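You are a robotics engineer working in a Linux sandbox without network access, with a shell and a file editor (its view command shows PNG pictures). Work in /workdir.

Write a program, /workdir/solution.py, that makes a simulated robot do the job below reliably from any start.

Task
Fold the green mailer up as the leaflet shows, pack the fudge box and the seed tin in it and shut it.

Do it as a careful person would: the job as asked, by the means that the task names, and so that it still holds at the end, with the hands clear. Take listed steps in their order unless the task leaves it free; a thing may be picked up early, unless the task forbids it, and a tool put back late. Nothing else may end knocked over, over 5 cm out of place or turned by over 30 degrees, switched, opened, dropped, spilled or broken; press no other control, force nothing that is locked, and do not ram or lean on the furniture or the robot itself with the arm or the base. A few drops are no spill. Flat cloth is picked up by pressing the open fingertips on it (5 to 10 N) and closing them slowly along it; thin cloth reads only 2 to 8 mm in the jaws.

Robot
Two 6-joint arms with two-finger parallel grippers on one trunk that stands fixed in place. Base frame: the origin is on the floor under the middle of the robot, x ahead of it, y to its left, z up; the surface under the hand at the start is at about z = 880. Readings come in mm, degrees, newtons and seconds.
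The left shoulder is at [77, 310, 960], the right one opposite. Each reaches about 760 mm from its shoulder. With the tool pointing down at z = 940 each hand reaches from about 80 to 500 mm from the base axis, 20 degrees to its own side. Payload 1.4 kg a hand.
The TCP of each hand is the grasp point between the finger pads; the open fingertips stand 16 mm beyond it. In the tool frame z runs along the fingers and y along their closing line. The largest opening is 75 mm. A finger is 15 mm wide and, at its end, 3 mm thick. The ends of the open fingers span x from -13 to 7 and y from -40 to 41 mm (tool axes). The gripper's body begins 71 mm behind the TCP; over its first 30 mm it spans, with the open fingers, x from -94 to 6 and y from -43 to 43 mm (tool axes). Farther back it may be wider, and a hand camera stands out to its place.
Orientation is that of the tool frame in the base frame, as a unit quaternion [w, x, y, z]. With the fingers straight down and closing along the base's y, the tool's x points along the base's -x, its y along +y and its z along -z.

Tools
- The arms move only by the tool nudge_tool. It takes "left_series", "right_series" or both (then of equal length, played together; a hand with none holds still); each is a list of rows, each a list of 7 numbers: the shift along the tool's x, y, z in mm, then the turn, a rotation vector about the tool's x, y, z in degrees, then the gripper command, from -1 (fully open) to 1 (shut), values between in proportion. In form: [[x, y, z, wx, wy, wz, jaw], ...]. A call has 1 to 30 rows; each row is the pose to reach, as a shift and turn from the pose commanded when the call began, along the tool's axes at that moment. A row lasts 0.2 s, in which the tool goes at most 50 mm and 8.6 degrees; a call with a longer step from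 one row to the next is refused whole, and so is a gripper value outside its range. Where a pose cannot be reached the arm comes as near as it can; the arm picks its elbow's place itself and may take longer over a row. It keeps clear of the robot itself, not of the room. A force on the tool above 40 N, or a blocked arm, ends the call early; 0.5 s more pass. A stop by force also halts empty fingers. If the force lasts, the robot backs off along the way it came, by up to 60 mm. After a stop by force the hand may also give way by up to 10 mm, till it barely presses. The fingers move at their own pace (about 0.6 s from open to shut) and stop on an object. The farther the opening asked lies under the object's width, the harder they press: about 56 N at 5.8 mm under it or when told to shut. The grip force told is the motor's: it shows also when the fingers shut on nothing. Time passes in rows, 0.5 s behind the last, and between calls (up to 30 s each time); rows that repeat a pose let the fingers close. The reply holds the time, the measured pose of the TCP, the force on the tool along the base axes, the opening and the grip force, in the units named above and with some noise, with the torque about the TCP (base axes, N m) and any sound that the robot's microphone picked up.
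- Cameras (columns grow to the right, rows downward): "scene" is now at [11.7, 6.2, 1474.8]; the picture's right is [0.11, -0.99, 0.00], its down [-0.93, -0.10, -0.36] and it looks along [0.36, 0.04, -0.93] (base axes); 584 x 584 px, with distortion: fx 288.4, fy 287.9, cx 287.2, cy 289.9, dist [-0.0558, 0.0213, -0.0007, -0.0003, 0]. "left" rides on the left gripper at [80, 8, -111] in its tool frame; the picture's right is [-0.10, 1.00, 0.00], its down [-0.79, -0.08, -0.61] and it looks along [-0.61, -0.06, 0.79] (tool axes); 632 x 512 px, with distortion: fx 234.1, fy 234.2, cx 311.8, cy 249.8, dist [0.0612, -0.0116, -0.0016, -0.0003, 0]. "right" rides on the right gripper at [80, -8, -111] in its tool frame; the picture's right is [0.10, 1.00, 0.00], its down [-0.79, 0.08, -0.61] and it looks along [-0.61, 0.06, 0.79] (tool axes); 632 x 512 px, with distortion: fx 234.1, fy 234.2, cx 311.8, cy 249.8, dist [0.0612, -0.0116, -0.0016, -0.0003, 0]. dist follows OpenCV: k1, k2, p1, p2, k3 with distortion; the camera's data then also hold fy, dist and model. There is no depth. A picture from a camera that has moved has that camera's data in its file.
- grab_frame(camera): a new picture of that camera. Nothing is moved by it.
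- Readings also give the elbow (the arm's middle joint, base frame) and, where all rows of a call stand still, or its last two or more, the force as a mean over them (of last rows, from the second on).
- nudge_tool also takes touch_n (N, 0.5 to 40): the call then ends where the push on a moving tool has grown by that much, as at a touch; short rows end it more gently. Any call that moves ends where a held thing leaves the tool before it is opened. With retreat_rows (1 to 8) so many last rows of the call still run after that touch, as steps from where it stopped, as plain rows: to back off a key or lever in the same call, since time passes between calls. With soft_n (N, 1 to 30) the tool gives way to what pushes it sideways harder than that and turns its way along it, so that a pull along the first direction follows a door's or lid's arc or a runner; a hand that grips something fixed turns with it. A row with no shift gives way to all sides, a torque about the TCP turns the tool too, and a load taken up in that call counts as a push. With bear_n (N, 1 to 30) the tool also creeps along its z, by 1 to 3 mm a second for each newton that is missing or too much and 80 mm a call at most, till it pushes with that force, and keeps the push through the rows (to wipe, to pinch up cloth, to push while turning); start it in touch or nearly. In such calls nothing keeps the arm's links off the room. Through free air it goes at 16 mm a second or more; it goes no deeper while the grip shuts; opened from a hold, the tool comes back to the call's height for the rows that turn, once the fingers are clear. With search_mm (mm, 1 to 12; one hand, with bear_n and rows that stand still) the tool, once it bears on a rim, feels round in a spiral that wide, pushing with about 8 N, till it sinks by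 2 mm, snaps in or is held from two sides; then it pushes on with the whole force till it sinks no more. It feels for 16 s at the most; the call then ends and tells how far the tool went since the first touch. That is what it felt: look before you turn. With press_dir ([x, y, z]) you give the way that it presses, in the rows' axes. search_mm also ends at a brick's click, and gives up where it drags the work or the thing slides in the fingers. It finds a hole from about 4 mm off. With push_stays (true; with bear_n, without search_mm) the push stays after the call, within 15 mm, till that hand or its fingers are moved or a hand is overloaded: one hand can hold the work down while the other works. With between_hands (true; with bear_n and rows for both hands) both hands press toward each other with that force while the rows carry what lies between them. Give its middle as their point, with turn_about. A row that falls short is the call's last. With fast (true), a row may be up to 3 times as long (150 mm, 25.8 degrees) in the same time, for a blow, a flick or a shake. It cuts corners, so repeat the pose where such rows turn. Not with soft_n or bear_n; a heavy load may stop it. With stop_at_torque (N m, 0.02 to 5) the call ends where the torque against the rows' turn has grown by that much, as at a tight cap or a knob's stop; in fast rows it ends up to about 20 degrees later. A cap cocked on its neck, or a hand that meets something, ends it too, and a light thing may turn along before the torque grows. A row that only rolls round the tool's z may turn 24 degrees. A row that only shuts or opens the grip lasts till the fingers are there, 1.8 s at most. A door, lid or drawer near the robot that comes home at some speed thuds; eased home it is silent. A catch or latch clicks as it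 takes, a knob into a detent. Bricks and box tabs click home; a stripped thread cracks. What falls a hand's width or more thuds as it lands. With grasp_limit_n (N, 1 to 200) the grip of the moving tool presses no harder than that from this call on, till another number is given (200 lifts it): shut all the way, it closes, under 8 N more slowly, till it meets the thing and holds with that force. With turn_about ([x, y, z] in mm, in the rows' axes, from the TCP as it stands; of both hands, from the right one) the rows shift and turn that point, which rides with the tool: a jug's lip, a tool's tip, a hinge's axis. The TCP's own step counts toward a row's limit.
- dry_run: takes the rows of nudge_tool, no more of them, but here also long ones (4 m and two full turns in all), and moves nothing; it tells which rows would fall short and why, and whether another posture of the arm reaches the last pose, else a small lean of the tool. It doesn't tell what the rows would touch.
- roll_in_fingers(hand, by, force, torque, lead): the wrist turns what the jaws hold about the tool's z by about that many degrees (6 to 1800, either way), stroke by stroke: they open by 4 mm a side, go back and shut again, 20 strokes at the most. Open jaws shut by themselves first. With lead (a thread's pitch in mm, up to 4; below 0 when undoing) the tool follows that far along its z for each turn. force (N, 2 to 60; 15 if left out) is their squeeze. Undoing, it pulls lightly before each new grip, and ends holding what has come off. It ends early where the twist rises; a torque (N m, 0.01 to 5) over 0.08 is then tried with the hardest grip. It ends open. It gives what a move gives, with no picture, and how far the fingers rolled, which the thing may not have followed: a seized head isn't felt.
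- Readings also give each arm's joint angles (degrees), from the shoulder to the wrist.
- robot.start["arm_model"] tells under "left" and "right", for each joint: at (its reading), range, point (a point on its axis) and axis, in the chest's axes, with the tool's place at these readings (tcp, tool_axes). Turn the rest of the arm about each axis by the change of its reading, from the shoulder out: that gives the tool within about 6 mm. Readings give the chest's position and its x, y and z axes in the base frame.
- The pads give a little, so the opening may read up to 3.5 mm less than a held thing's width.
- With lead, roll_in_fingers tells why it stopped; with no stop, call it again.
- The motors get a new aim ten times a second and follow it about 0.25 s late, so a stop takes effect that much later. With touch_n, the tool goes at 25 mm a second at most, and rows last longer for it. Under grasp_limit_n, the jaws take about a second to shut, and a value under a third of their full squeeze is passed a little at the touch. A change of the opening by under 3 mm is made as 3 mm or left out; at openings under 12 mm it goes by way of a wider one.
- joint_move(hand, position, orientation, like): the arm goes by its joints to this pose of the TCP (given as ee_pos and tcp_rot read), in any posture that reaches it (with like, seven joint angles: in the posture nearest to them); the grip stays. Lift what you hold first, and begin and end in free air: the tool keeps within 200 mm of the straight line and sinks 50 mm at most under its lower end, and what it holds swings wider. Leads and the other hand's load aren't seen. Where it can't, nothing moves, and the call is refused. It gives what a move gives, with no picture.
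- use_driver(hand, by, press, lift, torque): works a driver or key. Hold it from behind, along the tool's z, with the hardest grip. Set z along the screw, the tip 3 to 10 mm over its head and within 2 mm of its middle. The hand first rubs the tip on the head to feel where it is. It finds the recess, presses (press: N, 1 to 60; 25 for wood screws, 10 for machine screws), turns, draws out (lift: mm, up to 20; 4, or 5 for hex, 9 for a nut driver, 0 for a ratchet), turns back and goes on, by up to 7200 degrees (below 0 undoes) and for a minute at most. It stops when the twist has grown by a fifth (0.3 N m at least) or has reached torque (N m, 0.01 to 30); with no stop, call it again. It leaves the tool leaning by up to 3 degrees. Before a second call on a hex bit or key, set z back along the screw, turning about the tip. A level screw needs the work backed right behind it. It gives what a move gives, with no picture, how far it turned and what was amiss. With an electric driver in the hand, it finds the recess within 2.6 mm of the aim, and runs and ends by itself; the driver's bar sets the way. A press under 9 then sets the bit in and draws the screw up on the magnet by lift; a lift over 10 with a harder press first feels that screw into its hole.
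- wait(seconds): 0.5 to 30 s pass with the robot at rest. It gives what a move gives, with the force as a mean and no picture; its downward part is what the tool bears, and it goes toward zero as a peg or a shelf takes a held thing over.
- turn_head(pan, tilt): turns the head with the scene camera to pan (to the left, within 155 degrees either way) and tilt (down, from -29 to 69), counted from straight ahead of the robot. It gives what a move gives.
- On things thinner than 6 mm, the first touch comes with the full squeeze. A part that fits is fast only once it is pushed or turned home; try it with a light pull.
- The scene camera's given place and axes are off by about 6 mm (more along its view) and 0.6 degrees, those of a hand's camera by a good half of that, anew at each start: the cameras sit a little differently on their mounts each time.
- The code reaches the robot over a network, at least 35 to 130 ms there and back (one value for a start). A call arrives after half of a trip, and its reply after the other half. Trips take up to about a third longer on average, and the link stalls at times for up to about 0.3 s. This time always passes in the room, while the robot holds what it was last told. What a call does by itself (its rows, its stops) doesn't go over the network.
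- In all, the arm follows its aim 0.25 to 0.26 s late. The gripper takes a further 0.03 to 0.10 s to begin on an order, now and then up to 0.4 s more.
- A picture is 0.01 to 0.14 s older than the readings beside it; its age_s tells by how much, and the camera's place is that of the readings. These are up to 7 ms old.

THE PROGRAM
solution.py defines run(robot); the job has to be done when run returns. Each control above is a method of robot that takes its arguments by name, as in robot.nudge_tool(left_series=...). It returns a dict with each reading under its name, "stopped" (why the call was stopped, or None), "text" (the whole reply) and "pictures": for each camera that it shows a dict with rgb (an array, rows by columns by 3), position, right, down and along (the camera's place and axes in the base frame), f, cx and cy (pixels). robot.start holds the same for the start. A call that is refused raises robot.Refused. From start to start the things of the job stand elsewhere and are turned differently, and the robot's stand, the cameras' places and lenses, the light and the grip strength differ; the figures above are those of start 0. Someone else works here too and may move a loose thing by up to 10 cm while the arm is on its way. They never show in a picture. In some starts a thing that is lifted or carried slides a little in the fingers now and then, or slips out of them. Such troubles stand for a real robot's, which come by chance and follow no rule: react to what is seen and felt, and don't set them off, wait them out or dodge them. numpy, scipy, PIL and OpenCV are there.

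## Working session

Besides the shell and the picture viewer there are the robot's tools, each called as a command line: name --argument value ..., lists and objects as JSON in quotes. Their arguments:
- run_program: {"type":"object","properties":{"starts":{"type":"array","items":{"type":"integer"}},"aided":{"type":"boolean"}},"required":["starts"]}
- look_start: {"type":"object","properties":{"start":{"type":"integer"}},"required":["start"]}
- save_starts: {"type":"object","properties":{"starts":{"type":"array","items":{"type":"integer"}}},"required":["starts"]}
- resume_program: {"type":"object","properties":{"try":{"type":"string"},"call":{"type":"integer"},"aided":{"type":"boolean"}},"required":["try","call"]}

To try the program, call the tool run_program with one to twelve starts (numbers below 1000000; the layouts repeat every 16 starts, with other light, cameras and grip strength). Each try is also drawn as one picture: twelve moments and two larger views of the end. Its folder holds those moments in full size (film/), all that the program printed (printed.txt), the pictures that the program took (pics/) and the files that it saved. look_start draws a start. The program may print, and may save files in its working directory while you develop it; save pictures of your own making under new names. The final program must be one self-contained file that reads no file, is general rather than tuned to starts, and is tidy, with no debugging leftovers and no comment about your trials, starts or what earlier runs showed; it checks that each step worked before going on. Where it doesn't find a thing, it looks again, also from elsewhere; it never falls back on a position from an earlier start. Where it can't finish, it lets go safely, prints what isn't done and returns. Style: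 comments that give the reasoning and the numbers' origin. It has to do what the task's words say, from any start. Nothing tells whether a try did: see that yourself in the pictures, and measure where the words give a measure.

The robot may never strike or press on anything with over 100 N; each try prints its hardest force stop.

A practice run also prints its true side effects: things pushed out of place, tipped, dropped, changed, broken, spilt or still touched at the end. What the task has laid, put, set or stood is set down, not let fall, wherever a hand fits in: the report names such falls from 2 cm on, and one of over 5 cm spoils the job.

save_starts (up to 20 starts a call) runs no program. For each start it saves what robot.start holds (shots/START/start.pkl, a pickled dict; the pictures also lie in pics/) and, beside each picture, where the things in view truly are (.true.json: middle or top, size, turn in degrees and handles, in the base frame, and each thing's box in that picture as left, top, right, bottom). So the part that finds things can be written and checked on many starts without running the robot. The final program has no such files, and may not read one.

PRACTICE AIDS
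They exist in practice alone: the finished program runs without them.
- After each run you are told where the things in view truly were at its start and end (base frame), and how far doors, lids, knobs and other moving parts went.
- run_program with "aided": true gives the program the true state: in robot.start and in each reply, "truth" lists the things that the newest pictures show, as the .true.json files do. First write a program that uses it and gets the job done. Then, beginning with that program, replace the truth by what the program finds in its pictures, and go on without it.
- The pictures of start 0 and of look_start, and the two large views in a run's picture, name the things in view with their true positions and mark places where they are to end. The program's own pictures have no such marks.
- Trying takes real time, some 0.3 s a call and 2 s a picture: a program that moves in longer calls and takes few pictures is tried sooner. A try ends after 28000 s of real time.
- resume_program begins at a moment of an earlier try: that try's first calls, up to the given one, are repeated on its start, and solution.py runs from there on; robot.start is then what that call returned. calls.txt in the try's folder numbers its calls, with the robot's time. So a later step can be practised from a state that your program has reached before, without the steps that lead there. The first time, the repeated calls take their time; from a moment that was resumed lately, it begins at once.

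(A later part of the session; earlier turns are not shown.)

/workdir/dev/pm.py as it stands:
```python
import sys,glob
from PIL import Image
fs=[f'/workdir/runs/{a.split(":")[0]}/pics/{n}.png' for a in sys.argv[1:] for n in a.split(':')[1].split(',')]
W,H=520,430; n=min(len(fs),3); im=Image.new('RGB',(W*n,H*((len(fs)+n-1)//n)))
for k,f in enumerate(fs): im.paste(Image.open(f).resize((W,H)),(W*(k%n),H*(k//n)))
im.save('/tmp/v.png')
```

```bash
cd /workdir; dev/L 078_start71 7 8 170 | grep -v '^\[.*release' | head -60; dev/L 078_start78 0 0 170 | awk 'NR>1' | grep -v '1273' | head -60
```

```text
== 7 pack the fudge box from call 217 t=319
   look 223 approach moved[-0.5 -1.  -0.3] err[-0.4 -0.3 -0.6] LFE=82/90 LBE=83/90 RBE=83/90
[224 332] slide_tray:1178<best_grip l[-157 40 44] d[-2 0 -2] F[-9 -2 4] w74.8 r[65 10 46] d[-1 2 -4] F[12 -4 4] w74.5 M[393 149 741]-89
[225 334] slide_tray:1182<best_grip l[-115 5 45] d[2 -5 -3] F[-14 -1 11] w74.8 r[110 -1 46] d[3 1 -4] F[6 3 6] w74.5 M[375 103 741]-83
[226 336] slide_tray:1184<best_grip l[-139 1 41] d[1 -1 1] F[1 0 0] w75.1 r[138 0 40] d[0 0 2] F[-2 3 -1] w74.5 M[375 101 741]-83
   look 231 stand_back moved[-1.   2.7 -0.3] err[-0.4 -0.4  0.2] FR=90/89 BA=87/89 LI=2/-1 FL=2/-0 LFE=80/90 LBE=80/90 LOW=90/90 LWT=77/81 LIW=97/98 LW=-4/-5 RFE=83/90 RB
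[235 350] pack:1587 r[167 196 15] d[0 1 -2] F[0 0 1] w74.5
[236 352] pack:1589 r[166 198 14] d[1 0 -1] F[-2 3 1] w49.0/8
[237 354] pack:1593 r[168 195 42] d[-1 3 6] F[0 -1 -3] w49.0/8
   look 241 pack moved[0.6 0.5 0.2] err[0.2 0.1 0.4] LFE=80/90 LBE=80/90 RFE=83/90 RBE=82/90 RWT=73/81
[242 362] set_down:1564<pack r[-33 3 7] d[-1 3 0] F[2 -2 1] w49.0/8
[243 363] set_down:1565<pack r[-34 4 8] d[0 2 -1] F[3 -2 1] w63.2
[244 364] set_down:1566<pack r[-34 -7 73] d[0 0 4] F[-3 1 -2] w63.2
   look 249 stand_back moved[-1.   0.1 -0.1] err[-0.8  0.2  0.3] LFE=80/90 LBE=80/90 RFE=84/90 RBE=83/90 RWT=73/81
   look 259 approach moved[-1.6 -0.3  0.2] err[ 0.6 -0.5 -0.5] LFE=79/90 LBE=79/90 RFE=83/90 RBE=84/90 RWT=73/81
[260 385] slide_tray:1178<best_grip l[-80 4 46] d[-1 0 -4] F[-14 5 9] w74.8 r[144 -14 46] d[1 1 -4] F[10 2 5] w75.1 M[375 103 741]-82
[261 386] slide_tray:1182<best_grip l[-108 0 45] d[-5 0 -3] F[-4 0 4] w75.1 r[117 -3 46] d[-4 3 -4] F[12 -2 7] w75.1 M[373 130 741]-78
[262 388] slide_tray:1184<best_grip l[-138 2 43] d[0 -2 -1] F[0 -3 2] w75.1 r[139 -2 40] d[-1 2 2] F[-2 3 -1] w75.1 M[373 132 741]-78
   look 267 stand_back moved[ 2.6 -0.2 -0.4] err[-0.5 -0.6 -0.6] FR=90/89 BA=87/89 LI=2/-1 FL=2/-0 LFE=80/90 LBE=81/90 LOW=90/90 LWT=78/81 LIW=97/98 LW=-4/-5 RFE=81/90 RB
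!! pack the fudge box: the fudge box lies out of reach
[268 396]  l[-166 -27 203] d[1 0 1] F[1 0 -1] w75.1 r[199 -12 173] d[-1 2 2] F[0 3 0] w75.1
   look 275 stand_back moved[ 0.6 -0.3 -0.1] err[ 0.  -0.9 -0.6] LFE=80/90 LBE=81/90 RFE=81/90 RBE=83/90 RWT=72/82
== 8 pack the seed tin from call 276 t=402
   look 282 approach moved[1.3 0.5 0.3] err[ 1.3 -0.4 -0.4] LFE=79/90 LBE=79/90 RFE=81/90 RBE=84/90 RWT=73/82
[283 409] slide_tray:1178<best_grip l[-142 -3 45] d[-1 0 -3] F[-14 3 10] w75.1 r[82 12 46] d[0 1 -4] F[10 -4 3] w75.1 M[373 130 741]-78
[284 411] slide_tray:1182<best_grip l[-116 -1 45] d[3 1 -3] F[-15 -2 12] w75.1 r[109 -1 46] d[4 1 -4] F[6 5 4] w75.1 M[371 104 741]-82
[285 412] slide_tray:1184<best_grip l[-139 1 42] d[1 -1 0] F[1 -3 2] w75.1 r[138 0 41] d[0 0 1] F[-1 1 0] w75.1 M[371 102 741]-82
   look 290 stand_back moved[-2.8 -0.2  0.1] err[-0.7  0.5 -0.4] FR=90/89 BA=87/90 LI=3/-1 FL=2/-0 LFE=81/90 LBE=81/90 LOW=90/90 LWT=77/82 LIW=99/98 LW=-4/-5 RFE=82/90 RB
[294 424] pack:1587 r[267 213 14] d[0 1 -1] F[-1 0 2] w75.1
[295 427] pack:1589 r[266 213 13] d[1 0 0] F[0 0 2] w51.7/14
[296 428] pack:1593 r[266 211 43] d[1 2 5] F[0 -4 -2] w51.7/14
   look 300 pack moved[ 0.8  0.5 -0. ] err[ 0.1  1.  -0.4] LFE=80/90 LBE=80/90 RFE=83/90 RBE=83/90 RWT=70/82
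[301 435] set_down:1564<pack r[38 6 6] d[0 0 1] F[-1 2 2] w51.7/14
[302 436] set_down:1565<pack r[37 6 6] d[1 0 1] F[4 -3 1] w62.6
[303 438] set_down:1566<pack r[36 -4 77] d[2 1 3] F[1 -1 -2] w62.6
   look 308 stand_back moved[-0.8  0.4  0.1] err[-0.8  1.4 -0.3] LFE=79/90 LBE=80/90 RFE=84/90 RBE=84/90 RWT=70/82
== 0 raise the front wall from call 28 t=36
   look 33 approach moved[ 0.8  0.7 -0. ] err[ 0.1 -0.8 -0.6]
[34 52] raise_front:1256 l[-7 84 0] d[7 2 6] F[0 0 24] w0.0/35 M[367 2 742]-93
[43 60] raise_front:1259 r[38 -96 0] d[0 6 -1] F[5 -6 10] w74.8
[44 61] raise_front:1261 l[-6 81 -1] d[6 5 7] F[-1 4 24] w0.0/35 r[38 -93 1] d[0 0 -3] F[1 -9 8] w75.0
[46 66] raise_front:1275 r[42 -61 106] d[-4 0 0] F[0 -9 2] w75.0 M[376 1 773]-93/28 FR=7 LOW=3 BA=28 ROW=3
[47 69] raise_front:1277 r[40 -96 2] d[-2 6 1] F[3 -5 2] w75.0 M[367 1 742]-93 FR=1 LOW=1 BA=0 ROW=1
[48 70] raise_front:1279 r[40 -93 3] d[-2 -1 0] F[1 -7 -2] w75.0 M[367 1 742]-93/1
[49 72] raise_front:1281 l[-13 63 5] d[5 2 6] F[-1 2 22] w45.8 M[368 1 742]-93/1
[50 73] raise_front:1282 l[-15 58 2] d[7 7 7] F[-2 3 24] w45.8 M[368 1 741]-93 BA=4
[51 76] raise_front:1286 r[32 -50 49] d[6 -34 -10] F[0 0 -2] w67.1 M[370 1 741]-92
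[52 79] raise_front:1288 l[-16 61 0] d[8 3 7] F[-1 0 25] w46.0 r[49 -11 41] d[-10 -5 0] F[1 -1 1] w22.2
[53 80] raise_front:1294 r[51 -9 35] d[-12 -4 3] F[0 0 2] w22.2
[54 80] raise_front:1294 r[52 -10 29] d[-12 0 5] F[1 -1 1] w22.2
[55 81] raise_front:1294 r[54 -12 21] d[-15 3 9] F[2 -2 2] w22.2
[56 84] raise_front:1295 r[54 -12 21] d[-15 3 9] F[0 -2 1] w22.2
[57 86] raise_front:1296 r[41 -75 97] d[-2 0 1] F[0 0 -2] w22.2
[58 88] raise_front:1298 l[-10 66 53] d[2 -1 4] F[-1 -3 -1] w46.2 M[369 2 743]-92/1
   look 63 stand_back moved[-1.5  0.4  1.2] err[-1.3 -2.4 -0.4] TILT=0/0 FR=2/0 BA=5/5 LFE=0/0 RFE=1/0
   look 68 approach moved[ 0.6  1.2 -0. ] err[-0.7 -1.2 -0.4]
[69 101] raise_front:1256 l[-6 85 1] d[6 1 5] F[-2 0 24] w0.0/34 M[370 2 748]-92/6
[78 109] raise_front:1259 r[37 -98 1] d[1 8 -1] F[3 -7 11] w74.8
[79 110] raise_front:1261 l[-6 81 -1] d[6 5 7] F[0 4 23] w0.0/34 r[37 -96 1] d[1 2 -3] F[0 -7 6] w75.0 M[369 2 742]-92
[81 116] raise_front:1275 r[41 -61 100] d[-3 -5 -1] F[1 -9 0] w75.0 M[378 1 773]-92/29 FR=6 LOW=3 BA=28 ROW=3
[82 118] raise_front:1277 r[40 -98 3] d[-2 8 0] F[4 -4 11] w75.0 M[370 2 742]-92/1 FR=1 LOW=1 BA=1 ROW=1
[83 119] raise_front:1279 r[41 -94 4] d[-2 0 -1] F[4 -8 10] w75.0 M[370 2 743]-92/1
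[84 121] raise_front:1281 l[-12 63 6] d[5 2 5] F[-2 2 22] w46.2
[85 122] raise_front:1282 l[-15 57 2] d[7 8 7] F[-2 3 23] w46.0 M[370 2 741]-92 BA=5
[86 124] raise_front:1286 r[45 -79 38] d[-7 -5 1] F[0 -6 -5] w67.8/4 M[374 0 742]-90 FR=30
[87 127] raise_front:1288 l[-15 62 1] d[7 3 6] F[-1 0 24] w46.2 r[49 -8 41] d[-9 -7 0] F[1 0 2] w22.0 M[374 0 741]-90 FR=14
[88 128] raise_front:1294 r[51 -9 35] d[-12 -4 3] F[-1 -1 2] w22.0
[89 129] raise_front:1294 r[52 -10 29] d[-13 0 6] F[-1 0 3] w22.0
[90 130] raise_front:1294 r[53 -12 23] d[-14 3 8] F[1 -2 1] w22.0
[91 133] raise_front:1295 r[53 -12 23] d[-13 3 8] F[1 -2 2] w22.0
[92 135] raise_front:1296 r[40 -74 96] d[-1 -1 2] F[0 0 -3] w22.0
[93 136] raise_front:1298 l[-9 64 54] d[1 0 3] F[-1 -2 -1] w46.4 M[373 2 742]-90/1
   look 98 stand_back moved[-0.9  1.8  1.7] err[-1.6 -3.4 -0.7] TILT=0/0 FR=15/14 BA=5/5 LFE=0/-0 RFE=1/-0
   look 103 approach moved[ 0.7  1.8 -0.1] err[-0.9 -1.5 -0.8]
[104 151] raise_front:1256 l[-15 57 2] d[7 7 7] F[-1 1 24] w45.8 M[373 2 741]-90
[105 154] raise_front:1259 r[37 -91 12] d[1 1 0] F[2 -4 2] w74.8
[106 156] raise_front:1286 r[39 -70 49] d[-1 -14 -3] F[2 -7 -2] w68.4/2 M[374 2 741]-90 FR=50
[107 159] raise_front:1288 l[-14 59 1] d[6 6 6] F[-1 1 22] w46.0 r[41 -13 44] d[-1 -3 -2] F[0 -5 11] w21.8 FR=139 LFE=-7 RFE=-7 BA=3
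[108 160] raise_front:1294 r[41 -10 40] d[-1 -3 -2] F[1 -5 13] w21.6 FR=144 LFE=-18 RFE=-18
[109 161] raise_front:1294 r[38 -9 37] d[2 -2 -3] F[-1 -4 13] w21.6 FR=147 LFE=-28 RFE=-28
[110 162] raise_front:1294 r[32 -7 35] d[8 -1 -5] F[1 -7 15] w21.6 FR=150 LFE=-37 RFE=-37
[111 165] raise_front:1295 r[37 -6 33] d[3 -3 -3] F[0 -5 10] w21.6 FR=153 LFE=-51 RFE=-51
[112 167] raise_front:1296 r[39 -74 96] d[1 -1 2] F[1 1 -3] w21.6 FR=87 LFE=-24 RFE=-24
[113 168] raise_front:1298 l[-8 65 55] d[1 -1 2] F[-1 -3 -1] w46.0 M[373 3 746]-90/4
   look 118 stand_back moved[-1.7 -0.4  0.3] err[-1.6 -1.9 -0.5] FR=85/87 LFE=-18/-24 RFE=-17/-24
```

```bash
cd /workdir; for d in runs/07[7-8]_*; do [ -f $d/log.txt ] && awk -v n=$(basename $d) '/^== /{k=$2} k==0 && /raise_front/ && /BA=(2|3)[0-9]/ {match($0,/BA=[0-9]+/); a=substr($0,RSTART,RLENGTH); match($0,/FR=[0-9]+/); f=substr($0,RSTART,RLENGTH); getline; match($0,/M\[.*/); b=substr($0,RSTART,50); getline; match($0,/[lr]\[.*/); print n, substr(n,10)%16, a, f, "|", b, "|", substr($0,RSTART,70)}' $d/log.txt; done | cut -c1-190; cd dev; python3 pm.py 078_start71:250_scene,276_scene; ls ../runs/078_start71/pics | sed -n '/^24[5-9]\|^25[0-9]/p' | tr '\n' ' '
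```

```text
077_start48 0 BA=32 FR=6 | M[353 92 746]-75/4 FR=2 LOW=1 BA=4 ROW=1 | r[83 -88 12] d[0 -5 -1] F[-1 -7 -1] w75.0
077_start49 1 BA=30 FR=7 | M[370 151 746]-91/4 FR=1 LOW=1 BA=4 ROW=1 | r[83 -88 12] d[0 -6 -1] F[-1 -7 -3] w74.9 M[369 151 746]-91/3
077_start50 2 BA=36 FR=6 | M[426 113 752]-31/9 BA=9 FR=1 | r[40 -82 18] d[-2 -13 -4] F[0 -5 -1] w75.0
077_start51 3 BA=31 FR=6 | M[360 93 745]-57/3 FR=2 LOW=1 BA=3 ROW=1 | r[40 -89 13] d[-2 -5 -4] F[-1 -5 -1] w75.0 M[360 93 746]-57/3
077_start52 4 BA=32 FR=6 | M[485 166 752]-62/9 BA=9 FR=1 | r[39 -83 21] d[-1 -12 -6] F[-1 -3 0] w75.1
077_start53 5 BA=30 FR=7 | M[332 137 746]-71/4 BA=4 FR=2 ROW=1 LOW=1 | r[84 -88 11] d[-1 -5 -3] F[-1 -5 -2] w75.0
077_start54 6 BA=31 FR=6 | M[431 118 746]-113/4 FR=1 ROW=1 BA=4 LOW=1 | l[-40 -88 12] d[2 -6 -4] F[0 -6 -2] w75.0 M[431 118 747]-113/4
077_start55 7 BA=29 FR=7 | M[334 149 743]-77/1 LOW=1 BA=1 FR=1 ROW=1 | r[85 -92 5] d[-2 -1 -1] F[4 -10 1] w75.0
077_start56 8 BA=31 FR=6 | M[340 191 746]-103/4 BA=4 LOW=1 FR=1 ROW=1 | l[-38 -89 12] d[0 -5 -3] F[-2 -5 -3] w75.0 M[340 191 747]-103/4
077_start61 13 BA=31 FR=6 | M[466 216 746]-88/4 FR=1 ROW=1 LOW=1 BA=4 | r[83 -87 11] d[0 -7 -2] F[1 -8 -1] w75.0
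077_start62 14 BA=28 FR=8 | M[368 1 742]-93 FR=1 LOW=1 BA=0 ROW=1 | r[40 -95 5] d[-2 1 -1] F[-2 -6 -1] w74.9 M[368 1 742]-93/1
077_start62 14 BA=29 FR=6 | M[370 2 743]-92/1 FR=1 LOW=1 BA=1 ROW=1 | r[40 -89 7] d[-2 -4 -2] F[2 -9 1] w74.9 M[370 2 744]-92/2
078_start58 10 BA=32 FR=6 | M[366 118 746]-105/4 FR=1 ROW=1 BA=4 LOW=1 | l[-39 -88 10] d[1 -6 -2] F[-1 -6 0] w74.9
078_start59 11 BA=31 FR=6 | M[337 166 746]-106/4 FR=1 ROW=1 BA=4 LOW=1 | l[-85 -88 11] d[2 -6 -4] F[1 -7 -1] w75.0 M[337 166 747]-106/5
078_start63 15 BA=31 FR=6 | M[346 95 743]-83/1 FR=2 LOW=1 BA=1 ROW=1 | r[85 -88 6] d[-2 -5 0] F[2 -8 -2] w75.0
078_start64 0 BA=30 FR=6 | M[353 92 744]-75/3 FR=2 LOW=1 BA=2 ROW=1 | r[84 -89 11] d[-1 -4 -1] F[-1 -6 -2] w75.0 M[353 92 745]-75/3
078_start65 1 BA=31 FR=7 | M[370 151 747]-91/5 FR=1 ROW=1 BA=4 LOW=1 | r[83 -87 12] d[0 -7 -2] F[2 -9 0] w75.1 M[370 151 747]-91/4
078_start67 3 BA=31 FR=6 | M[361 93 745]-57/3 BA=3 FR=1 LOW=1 ROW=1 | r[39 -88 12] d[-1 -6 -3] F[0 -1 -3] w75.0
078_start68 4 BA=32 FR=6 | M[485 166 751]-62/8 FR=1 BA=8 | r[40 -82 17] d[-2 -13 -6] F[0 -3 -1] w74.9 M[485 166 752]-62/9
078_start71 7 BA=29 FR=7 | M[335 149 742]-77 FR=1 LOW=1 BA=0 ROW=1 | r[86 -93 6] d[-3 0 0] F[1 -8 2] w75.1 M[335 149 743]-77/1
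078_start72 8 BA=31 FR=6 | M[341 193 746]-103/4 BA=4 FR=1 ROW=1 LOW=1 | l[-38 -90 12] d[0 -4 -2] F[0 -8 -3] w75.0 M[341 193 747]-103/4
078_start76 12 BA=32 FR=6 | M[441 82 751]-68/8 FR=1 BA=8 | r[41 -81 17] d[-3 -13 -4] F[2 -3 -2] w75.0 M[441 82 752]-68/9
078_start77 13 BA=32 FR=6 | M[466 216 746]-88/4 FR=1 ROW=1 LOW=1 BA=4 | r[38 -85 11] d[0 -8 -2] F[-3 -5 0] w75.0
078_start78 14 BA=28 FR=7 | M[367 1 742]-93 FR=1 LOW=1 BA=0 ROW=1 | r[40 -93 3] d[-2 -1 0] F[1 -7 -2] w75.0 M[367 1 742]-93/1
078_start78 14 BA=28 FR=6 | M[370 2 742]-92/1 FR=1 LOW=1 BA=1 ROW=1 | r[41 -94 4] d[-2 0 -1] F[4 -8 10] w75.0 M[370 2 743]-92/1
245_scene.json 245_scene.png 246_left.json 246_left.png 247_right.json 247_right.png 253_scene.json 253_scene.png 254_left.json 254_left.png 255_right.json 255_right.png 257_right.json 257_right.png Traceback (most recent call last):
  File "/workdir/dev/pm.py", line 5, in <module>
    for k,f in enumerate(fs): im.paste(Image.open(f).resize((W,H)),(W*(k%n),H*(k//n)))
                                       ~~~~~~~~~~^^^
    fp = builtins.open(filename, "rb")
FileNotFoundError: [Errno 2] No such file or directory: '/workdir/runs/078_start71/pics/250_scene.png'
```

```bash
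cd /workdir; cat src/d_vision.py
```

```text
# ------------------------------------------------------------------------------------ vision

# (G - R) / (G + R + 20) is about 0.2 on the card, -0.14 on the wood and 0 on the grey robot,
# in light and in shade. An edge between card and wood is therefore never the robot's.
GREEN, WOOD = 0.08, -0.045


def camera_pose(picture):
    axes = np.array([picture['right'], picture['down'], picture['along']], float).T
    return pose(Rotation.from_matrix(axes).as_matrix(), picture['position'])


class View:
    """A picture and the pose of the camera that took it."""

    def __init__(self, picture):
        self.rgb = picture['rgb'].astype(np.float32)
        self.pose = camera_pose(picture)
        self.focal = np.array([picture['f'], picture['fy']])
        self.centre = np.array([picture['cx'], picture['cy']])
        self.lens = picture['dist']
        red, green, _ = np.moveaxis(self.rgb, 2, 0)
        self.green = gaussian_filter((green - red) / (green + red + 20), 0.6)
        self.votes = (self.green > GREEN).astype(np.float32) - (self.green < WOOD)
        # Without the pixels next to an edge, a fit that is a hair off costs nothing.
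        self.sure = np.trunc(cv2.blur(self.votes, (3, 3)) * 1.01)

    def project(self, points, camera=None):
        c = apply(inv(self.pose if camera is None else camera), points)
        depth = np.maximum(c[..., 2], 20)
        x, y = c[..., 0] / depth, c[..., 1] / depth
        k1, k2, p1, p2, k3 = self.lens
        r2 = np.minimum(x * x + y * y, 4)  # the polynomial folds back outside the picture
        radial = 1 + r2 * (k1 + r2 * (k2 + r2 * k3))
        return self.centre + self.focal * np.stack(
            [x * radial + 2 * p1 * x * y + p2 * (r2 + 2 * x * x),
             y * radial + p1 * (r2 + 2 * y * y) + 2 * p2 * x * y], -1)

    def from_above(self, image, centre, cell, count):
        """An image of this view as it falls on the level plane through centre (rows along y)."""
        steps = np.arange(-count, count + 1) * cell
        x, y = np.meshgrid(steps, steps)
        pixels = self.project(centre + np.stack([x, y, 0 * x], -1)).astype(np.float32)
        return cv2.remap(image, pixels[..., 0], pixels[..., 1], cv2.INTER_LINEAR)

    def goods(self, spot):
        """Masks of the goods. Comparing with the wood round a spot on the table takes out light
        and colour cast. The cream carton is 1.7 times as bluish as the wood and as bright; the
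        grey board is bluer and darker. The tin is yellower and, but for glare, less bluish."""
        around = self.from_above(self.rgb, spot, 8, 30)
        wood = np.median(around[self.from_above(self.green, spot, 8, 30) < WOOD], axis=0)
        red, _, blue = np.moveaxis((self.rgb + 1) / wood, 2, 0)
        bluish, yellow = blue / red, (self.rgb[..., 1] - self.rgb[..., 2]) / (wood[1] - wood[2])
        # The blurred rim of the board has the carton's colour too, but it is thin.
        pale = binary_opening((bluish > 1.4) & (red > 0.42 * bluish), np.ones((3, 3)))
        yellow = (yellow > 1.45 * bluish) & (self.green < 0.03)
        # Glare makes the tin's lid as pale as the carton, but its sides stay yellow.
        blobs = cv2.connectedComponents(cv2.dilate((pale | yellow).astype(np.uint8), None))[1]
        glare = (np.bincount(blobs[yellow], minlength=blobs.max() + 1)
                 > 0.1 * np.bincount(blobs.ravel()))[blobs] & pale
        return {'fudge box': pale & ~glare, 'seed tin': yellow | glare}

    def wood(self, spot):
        return (self.green < WOOD) & ~np.any(list(self.goods(spot).values()), axis=0)

    def mask(self, box):
        mask = np.zeros(self.green.shape, np.uint8)
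        for frame, panel in zip(box.frames(), PANELS.values()):
            rim = self.project(apply(frame, panel.rim))
            cv2.fillPoly(mask, [np.round(rim * 8).astype(np.int32)], 1, shift=3)
        return mask

    def agreement(self, box):
        """Green pixels less wood pixels inside the box's outline, as square mm at its distance."""
        scale = np.linalg.norm(box.pose[:3, 3] - self.pose[:3, 3]) / self.focal[0]
        return float(self.sure[self.mask(box) > 0].sum()) * scale**2

    def outline(self, box, reach):
        """Match the box's outline with steps from green to wood within reach pixels of it.
        Returns, for each match, its panel, its point on it, the pixel and the normal there."""
        rows = []
        for k, (frame, panel) in enumerate(zip(box.frames(), PANELS.values())):
            # Cut edges are brown, so the green ends at the rim of the face that the camera sees.
            facing = np.sign(apply(inv(frame), self.pose[:3, 3])[2] - CARD / 2)
            rim = panel.rim + facing * CARD / 2 * Z
            pixel = self.project(apply(frame, rim))
            along = self.project(apply(frame, rim + panel.along)) - pixel
            normal = facing * along[:, ::-1] * [-1, 1]
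            normal /= np.linalg.norm(normal, axis=1, keepdims=True) + 1e-9
            ahead = apply(inv(self.pose) @ frame, rim)[:, 2] > 40
            rows.append(np.column_stack([np.full(len(rim), k), rim, pixel, normal])[ahead])
        rows = np.vstack(rows)

        def scan(image, rows, steps, **options):
            at = rows[:, None, 4:6] + rows[:, None, 6:] * steps[:, None]
            return map_coordinates(image, [at[..., 1], at[..., 0]], **options)

        covered = scan(self.mask(box), rows, np.array([-3, 2.5, 4.5]), order=0, cval=2)
        rows = rows[(covered == [1, 0, 0]).all(1)]
        steps = np.arange(-reach - 3, reach + 3.1, 0.5)
        g = scan(self.green, rows, steps, order=1)
        is_edge = (g[:, :-12] > GREEN) & (np.minimum(g[:, 12:], g[:, 9:-3]) < WOOD)
        drop, steps = (g[:, 4:-8] - g[:, 8:-4]) * is_edge, steps[6:-6]
        best = (drop * (1 - 0.3 * np.abs(steps) / reach)).argmax(1)
        # The middle of the drop, to a fraction of a pixel.
        weight = np.maximum(drop - drop[np.arange(len(rows)), best, None] / 2, 0)
        weight *= np.abs(steps - steps[best, None]) < 2
        found = (drop.max(1) > 0.05) & (best > 0) & (best < len(steps) - 1)
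        rows, weight = rows[found], weight[found]
        pixel = rows[:, 4:6] + rows[:, 6:] * (weight @ steps / weight.sum(1))[:, None]
        return rows[:, 0].astype(int), rows[:, 1:4], pixel, rows[:, 6:]


def search(view, votes, start, faces, half, angles, cell, sides=(), weights=(1, 0)):
    """Slide a thing from the pose start by up to half mm and turn it by each angle, for the best
    match of its faces with the votes (1 on it, -1 beside it). weights: how much the faces count,
    and how much that which shows of the sides. Returns score and pose."""
    def silhouette(faces):
        shape = np.zeros((2 * size + 1,) * 2, np.uint8)
        for face in faces:
            rays = apply(trial, face) - eye
            cast = eye + rays * (centre[2] - eye[2]) / rays[:, 2:] - centre
            cv2.fillPoly(shape, [np.round((cast[:, :2] / cell + size) * 8).astype(np.int32)], 1,
                         shift=3)
        return shape.astype(np.float32)

    eye, centre = view.pose[:3, 3], start[:3, 3]
    size, extra = int(1.2 * np.abs(np.vstack(faces)).max() / cell) + 12, int(half / cell)
    seen = view.from_above(votes.astype(np.float32), centre, cell, size + extra)
    best = (-1, start)
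    for angle in angles:
        trial = start @ level(0, 0, 0, angle)
        shape = silhouette(faces)
        whole = np.maximum(shape, silhouette(sides))
        beside = cv2.dilate(whole, np.ones((11, 11))) - whole
        template = weights[0] * shape + weights[1] * (whole - shape) - beside
        scores = cv2.matchTemplate(seen, template, cv2.TM_CCORR) / np.abs(template).sum()
        _, score, _, (i, j) = cv2.minMaxLoc(scores)
        if score > best[0]:
            best = (score, shift([(i - extra) * cell, (j - extra) * cell, 0]) @ trial)
    return best


def search_box(view, box, half, angles, cell=5):
    faces = [apply(folded(name, box.folds), panel.corners) for name, panel in PANELS.items()]
    score, found = search(view, view.votes, box.pose, faces, half, angles, cell)
    return score, Box(found, box.folds)


def fit_box(views, box, slide, bends, slack, reaches=(12, 8, 5, 3, 3)):
    """Fit the box's outline to the views. slide (mm, mm, degrees), bends (degrees, by crease) and
    slack (mm, degrees) say how far box, creases and cameras may be from where they are thought
    to be. The views' poses are corrected in place. Returns the box, the number of matches and the
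    covariance of the last camera's pose."""
    names = list(bends)
    spread = np.concatenate([slide, list(bends.values()), np.tile(np.repeat(slack, 3), len(views))])
    cameras = [view.pose for view in views]
    x = np.zeros(len(spread))

    def unpack(x):
        p = x * spread
        folds = {name: box.folds.get(name, 0) + d for name, d in zip(names, p[3:])}
        nudges = p[3 + len(names):].reshape(-1, 6)
        return box.slid(*p[:3]).bent(folds), [C @ from_six(d) for C, d in zip(cameras, nudges)]

    def misses(x):
        trial, poses = unpack(x)
        frames = np.array(trial.frames())
        out = []
        for view, camera, (panel, point, pixel, normal) in zip(views, poses, matches):
            points = np.einsum('nij,nj->ni', frames[panel, :3, :3], point) + frames[panel, :3, 3]
            out.append(((view.project(points, camera) - pixel) * normal).sum(1))
        return np.concatenate(out)

    fitted = box
    for reach in reaches:
        matches = [view.outline(fitted, reach) for view in views]
        miss = misses(x)
        slopes = np.column_stack([(misses(x + 1e-3 * e) - miss) / 1e-3 for e in np.eye(len(x))])
        step = np.zeros(len(x))
        for _ in range(6):
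            # Neighbouring matches err together, so each counts as good to 1.5 pixels only.
            weight = 1 / (1 + ((miss + slopes @ step) / (reach / 4))**2) / 1.5**2
            information = (slopes.T * weight) @ slopes + np.eye(len(x))
            step = -np.linalg.solve(information, (slopes.T * weight) @ miss + x)
        x += step
        fitted, poses = unpack(x)
        for view, camera in zip(views, poses):
            view.pose = camera
    covariance = np.linalg.inv(information) * np.outer(spread, spread)
    return fitted, int((np.abs(misses(x)) < 1.5).sum()), covariance[-6:, -6:]


def track(views, box, guesses):
    """The box as the views (the scene's first) show it now. guesses are sets of fold angles that
    it may have come to, the likeliest first. Each is fitted, and the best fit counts."""
    spans = {name: [folds.get(name, 0) for folds in guesses] for name in PANELS}
    spans = {name: (min(span), max(span)) for name, span in spans.items() if np.ptp(span) > 0}
    bends = {name: 8 if name in spans else 2.5 for name in PANELS}
    cameras = [view.pose for view in views]

    def fit(trial):
        for view, camera in zip(views, cameras):
            view.pose = camera
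        if trial.folds.get('base', 0) < 3:
            return fit_box(views, trial.bent({'base': 0}), (8, 8, 3), {**bends, 'base': 0}, (1, 0.15))[0]
        return fit_box(views, trial, (8, 8, 3), bends, (1, 0.15))[0]

    def score(trial, guess):
        # Where the pictures are silent, 3 square mm a degree decide for the guess.
        return (sum(view.agreement(trial) for view in views)
                - 3 * sum(abs(trial.folds.get(name, 0) - guess.get(name, 0)) for name in spans))

    fits = []
    for guess in guesses:
        trial = Box(box.pose, guess)
        # It normally moves by a few mm, but someone may have pushed it by up to 100 mm.
        here = search_box(views[0], trial, 5, [0])[0]
        elsewhere, found = search_box(views[0], trial, 120, np.arange(-24, 25, 4))
        trial = fit(found if elsewhere > here + 0.06 else trial)
        if spans:
            for name, (low, high) in spans.items():
                angles = [trial.folds[name], *np.arange(low - 6, high + 19, 4)]
                trial = max((trial.bent({name: angle}) for angle in angles),
                            key=lambda trial: score(trial, guess))
            trial = fit(trial)
        fits.append((score(trial, guess) - 400 * len(fits), trial))
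    return max(fits, key=lambda fit: fit[0])[1]


GOODS = {'fudge box': np.array([105, 50, 20]), 'seed tin': np.array([80, 52, 19])}
BOARD = 9  # height of the board that the goods lie on
MIDDLE = level(430, -50, 0, 0)  # the middle of what the hands reach on the table
SQUARE = np.array([(1, 1), (-1, 1), (-1, -1), (1, -1)])


def find_good(view, name, near, half):
    """The pose of a good's middle, at the height of the pose near and within half mm of it."""
    own = view.goods(near[:3, 3])[name].astype(np.uint8)
    # The print on the lids is some 4 mm wide; fill it in.
    pixel = np.linalg.norm(near[:3, 3] - view.pose[:3, 3]) / view.focal[0]
    blot = int(6 / pixel) // 2 * 2 + 3
    votes = 2.0 * cv2.morphologyEx(own, cv2.MORPH_CLOSE, np.ones((blot, blot))) - 1
    *sides, top = [np.insert(SQUARE, axis, end, axis=1) * GOODS[name] / 2
                   for axis in range(3) for end in (-1, 1)]
    # The sides may lie in deep shade, and from afar they are blurred. But seen from near by, a
    # sheen on the tin's lid may look like wood, so then its sides count for more.
    weights = (0.5, 1) if name == 'seed tin' and pixel < 1.5 else (1, 0)
    rough = search(view, votes, near, [top], half, np.arange(-90, 90, 10), 4, sides, weights)[1]
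    score, found = search(view, votes, rough, [top], 9, np.arange(-9, 10, 1.5), 1.5, sides, weights)
    return found if score > 0.5 else None


class Table:
    """Where the table top is bare or lies under the mailer, as the scene camera shows it."""

    CELL, COUNT = 4, 180

    def __init__(self, view, box):
        self.centre = box.pose[:3, 3]
        bare = view.from_above(view.wood(self.centre) | view.mask(box), self.centre, self.CELL,
                               self.COUNT)
        # Knots in the wood and blurred edges are narrower than any thing.
        bare = cv2.morphologyEx(bare, cv2.MORPH_CLOSE, np.ones((5, 5)))
        # The robot's shoulder plate hides what is nearer than x = 225. Nothing stands there.
        bare[:, :self.COUNT + int((225 - self.centre[0]) / self.CELL)] = 1
        self.map = cv2.distanceTransform(bare, cv2.DIST_L2, 5) * self.CELL

    def room(self, points):
        """The least distance from these points to another thing or to the table's edge."""
        cells = (points - self.centre)[:, 1::-1] / self.CELL + self.COUNT
        return map_coordinates(self.map, cells.T, order=1).min()


FINGERTIPS = np.array([[5.9, -39.4, 15], [5.9, 39.4, 15]])  # the open tips as the camera sees them


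def find_fingertips(views, mount):
    """Pixels of the two tips: what stays grey in all views while the table behind it changes."""
    colour = np.mean([np.abs(view.rgb[..., 1] - view.rgb[..., 0]) for view in views], 0)
    tips = []
    for guess in views[0].project(FINGERTIPS, mount):
        left, top = np.round(guess).astype(int) - 16
        patch = cv2.resize(colour[top:top + 33, left:left + 33], None, fx=4, fy=4)
        grey = patch < np.percentile(patch, [5, 70]).mean()
        labels = cv2.connectedComponents(grey.astype(np.uint8))[1]
        ys, xs = np.nonzero(labels == np.bincount(labels[grey]).argmax())
        tips.append([left + (xs[ys < ys.min() + 8].mean() + 0.5) / 4 - 0.5,
                     top + ys.min() / 4 - 0.5])
    return np.array(tips)


def sight(arm, view, read, box):
    """Where a hand's camera sees the blank, and the weight of that. None if it shows too little."""
    guess = view.pose = arm.true_camera(read)
    found = search_box(view, box, 70, np.arange(-8, 9, 2), cell=4)[1]
    fits = []
    for view.pose in (box.pose @ inv(found.pose) @ guess, guess):
        _, count, covariance = fit_box([view], box, (0, 0, 0), {}, (15, 4), (14, 8, 4, 3, 3))
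        fits.append((count, view.pose, covariance))
    count, camera, covariance = max(fits, key=lambda fit: fit[0])
    # No arm model is better than about 0.5 mm and 0.1 degrees.
    weight = np.linalg.cholesky(np.linalg.inv(covariance + np.diag(np.repeat([0.5, 0.1], 3)**2))).T
    return (inv(camera) @ box.pose, weight) if count > 90 else None


def calibrate(shots, box):
    """Find each arm's errors from its camera's views of the flat blank and of its own fingertips.
    shots maps an arm to its views. Returns the blank as both arms together place it, or None."""
    tips = {arm: find_fingertips(views, arm.mount) for arm, views in shots.items()}
    reads = {view: (arm, view.pose) for arm, views in shots.items() for view in views}
    sightings = {}

    def misses(x):
        out = [x]
        for arm, errors in zip(shots, x[4:].reshape(-1, 15)):
            arm.errors = errors * arm.SPREAD
            seen = shots[arm][0].project(FINGERTIPS, arm.mount @ from_six(arm.errors[9:]))
            out.append((seen - tips[arm]).ravel() / 0.5)
        for view, (blank_in_camera, weight) in sightings.items():
            arm, read = reads[view]
            out.append(weight @ to_six(blank_in_camera @ inv(blank(x)) @ arm.true_camera(read)))
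        return np.concatenate(out)

    def blank(x):
        return box.pose @ level(*x[:4] * [30, 30, 30, 5])

    x = np.zeros(4 + 15 * len(shots))
    # A view at a flat angle may fit only once the others have told roughly where it was taken.
    for _ in range(2):
        for view, (arm, read) in reads.items():
            if view not in sightings and (seen := sight(arm, view, read, Box(blank(x), {}))):
                sightings[view] = seen
        x = least_squares(misses, x, loss='soft_l1', f_scale=2).x
        misses(x)  # leaves the best errors in the arms
    if any(sum(view in sightings for view in views) < 3 for views in shots.values()):
        misses(0 * x)
        return None
    return Box(blank(x), {})
```

```bash
cd /workdir/dev; cat tv.py; cat fg3.py; cat setup.py 2>/dev/null | head -40; python3 pm.py 078_start71:245_scene,253_scene,271_scene
```

```text
"""tv.py [-t|-n] dir:n ... overlay (old estimate; -t truth; -n new)"""
import sys
src = open('tr.py').read().split("if __name__")[0]; exec(src)
rows = []
for a in [a for a in sys.argv[1:] if a[0] != '-']:
    d, n = a.split(':'); l = [l for l in looks_of(d) if l['n'] == int(n)][0]; vs = views_of(l)
    box = true_box(l) if '-t' in sys.argv else retrack(l, vs) if '-n' in sys.argv else Box(*l['out'])
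    ims = []
    for v in vs:
        im = overlay(v, box); c = np.clip(v.project(box.cloud()) * 2, 0, [im.shape[1], im.shape[0]]); lo, hi = c.min(0) - 30, c.max(0) + 30; mid = (lo + hi) / 2; h = max((hi - lo).max() / 2, 60)
        ims.append(np.array(Image.fromarray(im).crop((*(mid - h).astype(int), *(mid + h).astype(int))).resize((430, 430), Image.LANCZOS)))
    rows.append(np.hstack(ims))
Image.fromarray(np.vstack(rows)).save('/tmp/v.png')
exec(open('fake.py').read().split("class Robot")[0])
import sys
def mkview(rgb,P,f,c,l):
    v=View(dict(rgb=rgb,right=U,down=V,along=Z,position=Z,f=f[0],fy=f[1],cx=c[0],cy=c[1],dist=l)); v.pose=P; return v
if not os.path.exists('scases.pkl'):
    out=[]
    for d in sorted(glob.glob('/workdir/runs/0[5-9]*_start*')):
        if not os.path.exists(d+'/state.pkl'): continue
        S=pickle.load(open(d+'/state.pkl','rb')); st=int(d.split('start')[1]); T=things(st%16)
        if 0 not in S or 'scene_error' not in S[0]['rest']: continue
        fs=[f for f in sorted(glob.glob(d+'/pics/*scene.png'))][2:3]
        if not fs or st in [o[1] for o in out]: continue
        v=View(pic(fs[0])); v.pose=v.pose@S[0]['rest']['scene_error']
        for n in GOODS: out.append((os.path.basename(d),st,n,v.rgb.astype(np.uint8),v.pose,v.focal,v.centre,v.lens,level(*T[n]['centre'],T[n]['yaw'])))
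    pickle.dump(out,open('scases.pkl','wb'))
def one(c):
    d,k,n,*v,P=c; v=mkview(*v); scene=len(v.rgb)==584
    g=find_good(v,n,level(430,-50,P[2,3],0) if scene else P@level(8,-5,0,7),380 if scene else 120)
    if g is None: return scene,n,d,k,None
    e=to_six(inv(P)@g)[[0,1,5]]; e[2]=(yaw_of(inv(P)@g)+90)%180-90; e[:2]=(inv(P)@g)[:2,3]
    return scene,n,d,k,e
C=pickle.load(open('hcases.pkl','rb'))+pickle.load(open('scases.pkl','rb'))
with Pool(2) as p: R=p.map(one,C)
for scene in (False,True):
    for n in GOODS:
        r=[x for x in R if x[:2]==(scene,n)]; E=np.array([x[4] for x in r if x[4] is not None])
        print('scene' if scene else 'hand',n,len(r),'median',np.median(abs(E),0),[x[2:] for x in r if x[4] is None or (abs(x[4])>[6,5,6]).any()])

DOWN = np.diag([-1., 1, -1])
VIEWS = [[4, 40, 100, 63, 65, 29], [-15, 54, 67, 64, 50, 63], [34, 10, 147, -20, 83, -22], [20, 51, 69, 78, 60, -85]]
MIRROR = np.diag([1., -1, 1, 1])

def mirrored(T):
    return MIRROR @ T @ MIRROR

def swing(b, **goals):
    """free-air move by the joints, both arms together"""
    q = {h: (ik(h, b.cmd[h])[0], ik(h, b.told(h, g[0] if isinstance(g, tuple) else g))[0]) for h, g in goals.items()}
    for n in range(2, 60):
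        t = (1 - np.cos(np.pi * np.arange(n + 1) / n)) / 2; t = 0.6 * t + 0.4 * np.arange(n + 1) / n
        way = {h: [fk(h, a + (c - a) * u) for u in t] for h, (a, c) in q.items()}
        if all(np.linalg.norm(B[:3, 3] - A[:3, 3]) < 75 and np.linalg.norm(rvec(A[:3, :3].T @ B[:3, :3])) < 20 for w in way.values() for A, B in zip(w, w[1:])): break
    jaw = {h: g[1] if isinstance(g, tuple) else b.jaw[h] for h, g in goals.items()}
    return b.rows({h: [(T, jaw[h]) for T in w[1:]] for h, w in way.items()}, fast=True)

PARK = {'left': pose(DOWN, [300, 480, 970]), 'right': pose(DOWN, [270, -380, 980])}

def look_flat(b, z=741.45):
    v = View(b.snap('scene')[0])
    sc, M = search_blank(v, z, [400, 150], 350, np.arange(-180, 180, 5), cell=8.)
    sc, M = search_blank(v, z, M[:2, 3], 30, yaw_of(M) + np.arange(-4, 4.1, 1), cell=3.)
    print('   blank', sc, M[:3, 3], yaw_of(M))
    return v, M

def setup(b, goal):
    b.cal = {h: (np.zeros(6),) * 3 for h in SIDE}
    swing(b, left=PARK['left'], right=PARK['right'])
    v, M = look_flat(b)
    if goal is not None:
        G = goal(M)
        grip = pose(np.array([[0, 1, 0], [-1, 0, 0], [0, 0, 1.]]) @ np.diag([1., -1, -1]), [0, 0, 17.5])
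        up = lambda T, d: pose(np.eye(3), [0, 0, d]) @ T
        swing(b, left=up(M @ grip, 35))
        b.go(left=[up(M @ grip, -15)], step=5, touch_n=6); b.say('touch')
        dz = b.at('left')[2, 3] - (M @ grip)[2, 3] - 6
        b.go(left=[up(M @ grip, dz), up(G @ grip, dz)], step=12, turn=4); b.say('dragged')
        b.go(left=[up(G @ grip, 10), up(G @ grip, 60)]); swing(b, left=PARK['left'])Traceback (most recent call last):
  File "/workdir/dev/pm.py", line 5, in <module>
    for k,f in enumerate(fs): im.paste(Image.open(f).resize((W,H)),(W*(k%n),H*(k//n)))
                                       ~~~~~~~~~~^^^
    fp = builtins.open(filename, "rb")
FileNotFoundError: [Errno 2] No such file or directory: '/workdir/runs/078_start71/pics/271_scene.png'
```

View /tmp/v.png

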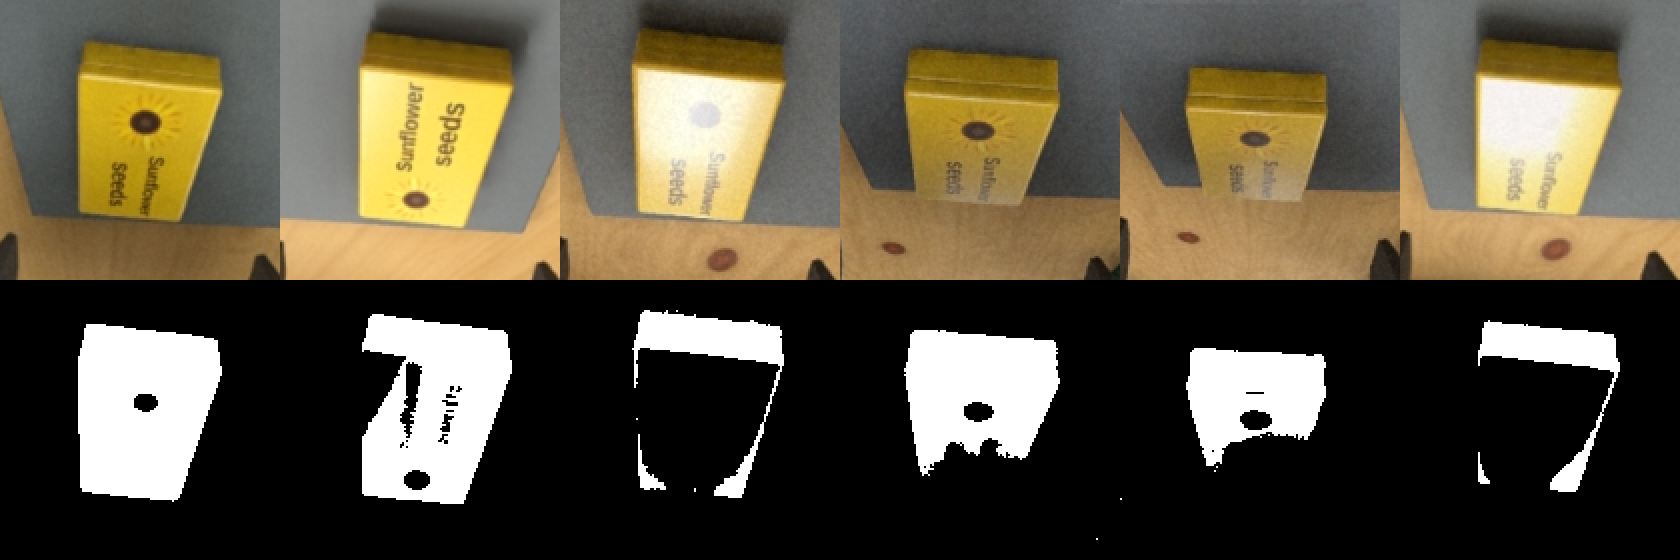

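```bash
cd /workdir/dev; sed -n 1,40p tr.py; sed -n 1,30p fake.py
```

```text
"""tr.py [-a] run dirs... : replay the recorded looks through the present tracker"""
exec(open('core.py').read())
import sys
from multiprocessing import Pool
SHORT = {n: 'TILT' if n == 'base' else ''.join(w[0] for w in n.split()).upper() if ' ' in n else n[:2].upper() for n in PANELS}
def looks_of(d):
    d = '/workdir/runs/' + d
    L = pickle.load(open(d + '/looks.pkl', 'rb'))
    calls = [int(l.split()[0]) for l in open(d + '/calls.txt') if 'grab_frame' in l]
    files = sorted(f for f in glob.glob(d + '/pics/*.png') if not os.path.basename(f).startswith('000'))
    m = dict(zip(calls[::-1], files[::-1]))
    for l in L:
        l['views'] = l['views'][:3]; l['files'] = [m[tag[0]] for tag, _ in l['views']]; l['dir'] = os.path.basename(d)
        assert all(tag[1] in f for (tag, _), f in zip(l['views'], l['files'])), (l['views'][0][0], l['files'])
    return L
def views_of(l):
    vs = [View(pic(f)) for f in l['files']]
    for v, (_, p) in zip(vs, l['views']): v.pose = p.copy()
    return vs
def true_box(l): return Box(level(*l['M']['centre'][:2], l['pose'][2, 3], l['M']['yaw']), {**l['truth'], 'base': l['M'].get('tilt', 0) if l['truth'].get('back', 0) < 40 else 0})
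def report(l, box):
    e = to_six(inv(true_box(l).pose) @ box.pose)[[0, 1, 5]]
    bad = {k: (box.folds.get(k, 0), l['truth'].get(k, 0)) for k in PANELS if k != 'base' and abs(box.folds.get(k, 0) - l['truth'].get(k, 0)) > 11}
    return (np.abs(e) > [4, 4, 2]).any() or bad, f'{e} ' + ' '.join(f'{SHORT[k]}={a:.0f}/{b:.0f}' for k, (a, b) in bad.items())
def one(l):
    vs = views_of(l); t = time.process_time(); box = retrack(l, vs)
    return l, box.pose, box.folds, time.process_time() - t
def retrack(l, vs):
    if 'guesses' in l: return track(vs, Box(l['pose'], {}), l['guesses'])
    g = [l['folds']]; f, s = l['folds'], l['seen']
    if f != s: g.append(s)
    for side in ('left', 'right'):
        if f.get(side + ' inner wall') == 99: g.append({**f, side + ' outer wall': 51, side + ' wall top': 35, side + ' inner wall': 62, **({'back': 73} if side == 'right' else {})})
    if f.get('lid') == 90: g.append({**f, 'lid': 42, 'flap': 68})
    return track(vs, Box(l['pose'], {}), g)
if __name__ == '__main__':
    args = [a for a in sys.argv[1:] if a[0] != '-']
    L = [l for d in args for l in looks_of(d.split(':')[0]) if l['M'] and (':' not in d or str(l['n']) in d.split(':')[1:]) and ('-a' in sys.argv or ':' in d or l['folds'] != l['seen'])]
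    with Pool(2) as p: R = p.map(one, L)
    for l, pose_, folds, t in R:
"""Reach check: the job on a perfect kinematic robot.  fake.py [-v] starts..."""
exec(open('core.py').read())
import sys, traceback
from multiprocessing import Pool
LOUD = '-v' in sys.argv
def things(st):
    tr = json.load(open(glob.glob(f'/workdir/shots/{st}/pics/*scene.true.json')[0])); tr = tr if isinstance(tr, list) else tr['things']; return {t['name']: t for t in tr}
class Robot:
    class Refused(Exception): pass
    def __init__(s, st): s.start = start_of(st); s.t = 0
    def nudge_tool(s, fast=False, grasp_limit_n=None, **k):
        for name, rows in k.items():
            P = [np.eye(4)] + [from_six(np.array(r[:6])) for r in rows]
            worst = np.max([apart(A, B) for A, B in zip(P, P[1:])], 0) / (3 if fast else 1)
            if (worst > [50, 8.6]).any() or max(abs(r[6]) for r in rows) > 1: OUT.append(f'   ROW TOO LONG {caller()} {worst} {max(abs(r[6]) for r in rows)}')
        s.t += len(rows) * .2 + .6
        return dict(s.start, stopped=None, text='click' if grasp_limit_n == 7 else '', left_width=5, right_width=5)
    def joint_move(s, **k): return dict(s.start)
def caller():
    f = sys._getframe(1); chain = []
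    while f and f.f_code.co_name != 'one':
        if f.f_code.co_name not in ('play', 'move', 'step', '<lambda>', 'nudge_tool'): chain.append(f'{f.f_code.co_name}:{f.f_lineno}')
        f = f.f_back
    return '<'.join(chain[:3])
class Fake(Packer):
    def look(s): s.seen = s.box.folds
    def view(s, arm=None): return None
    def lag(s, arm): s.nl = getattr(s, "nl", 0) + 1; return Z * 2.5 * (s.nl % 3 == 0)
    def upward_force(s, arm): return 0
    def width(s, arm): return 50 if arm.aim.gap == 0 and ('pack' in caller() or 'holds' in caller()) else max(arm.aim.gap, 2)
```

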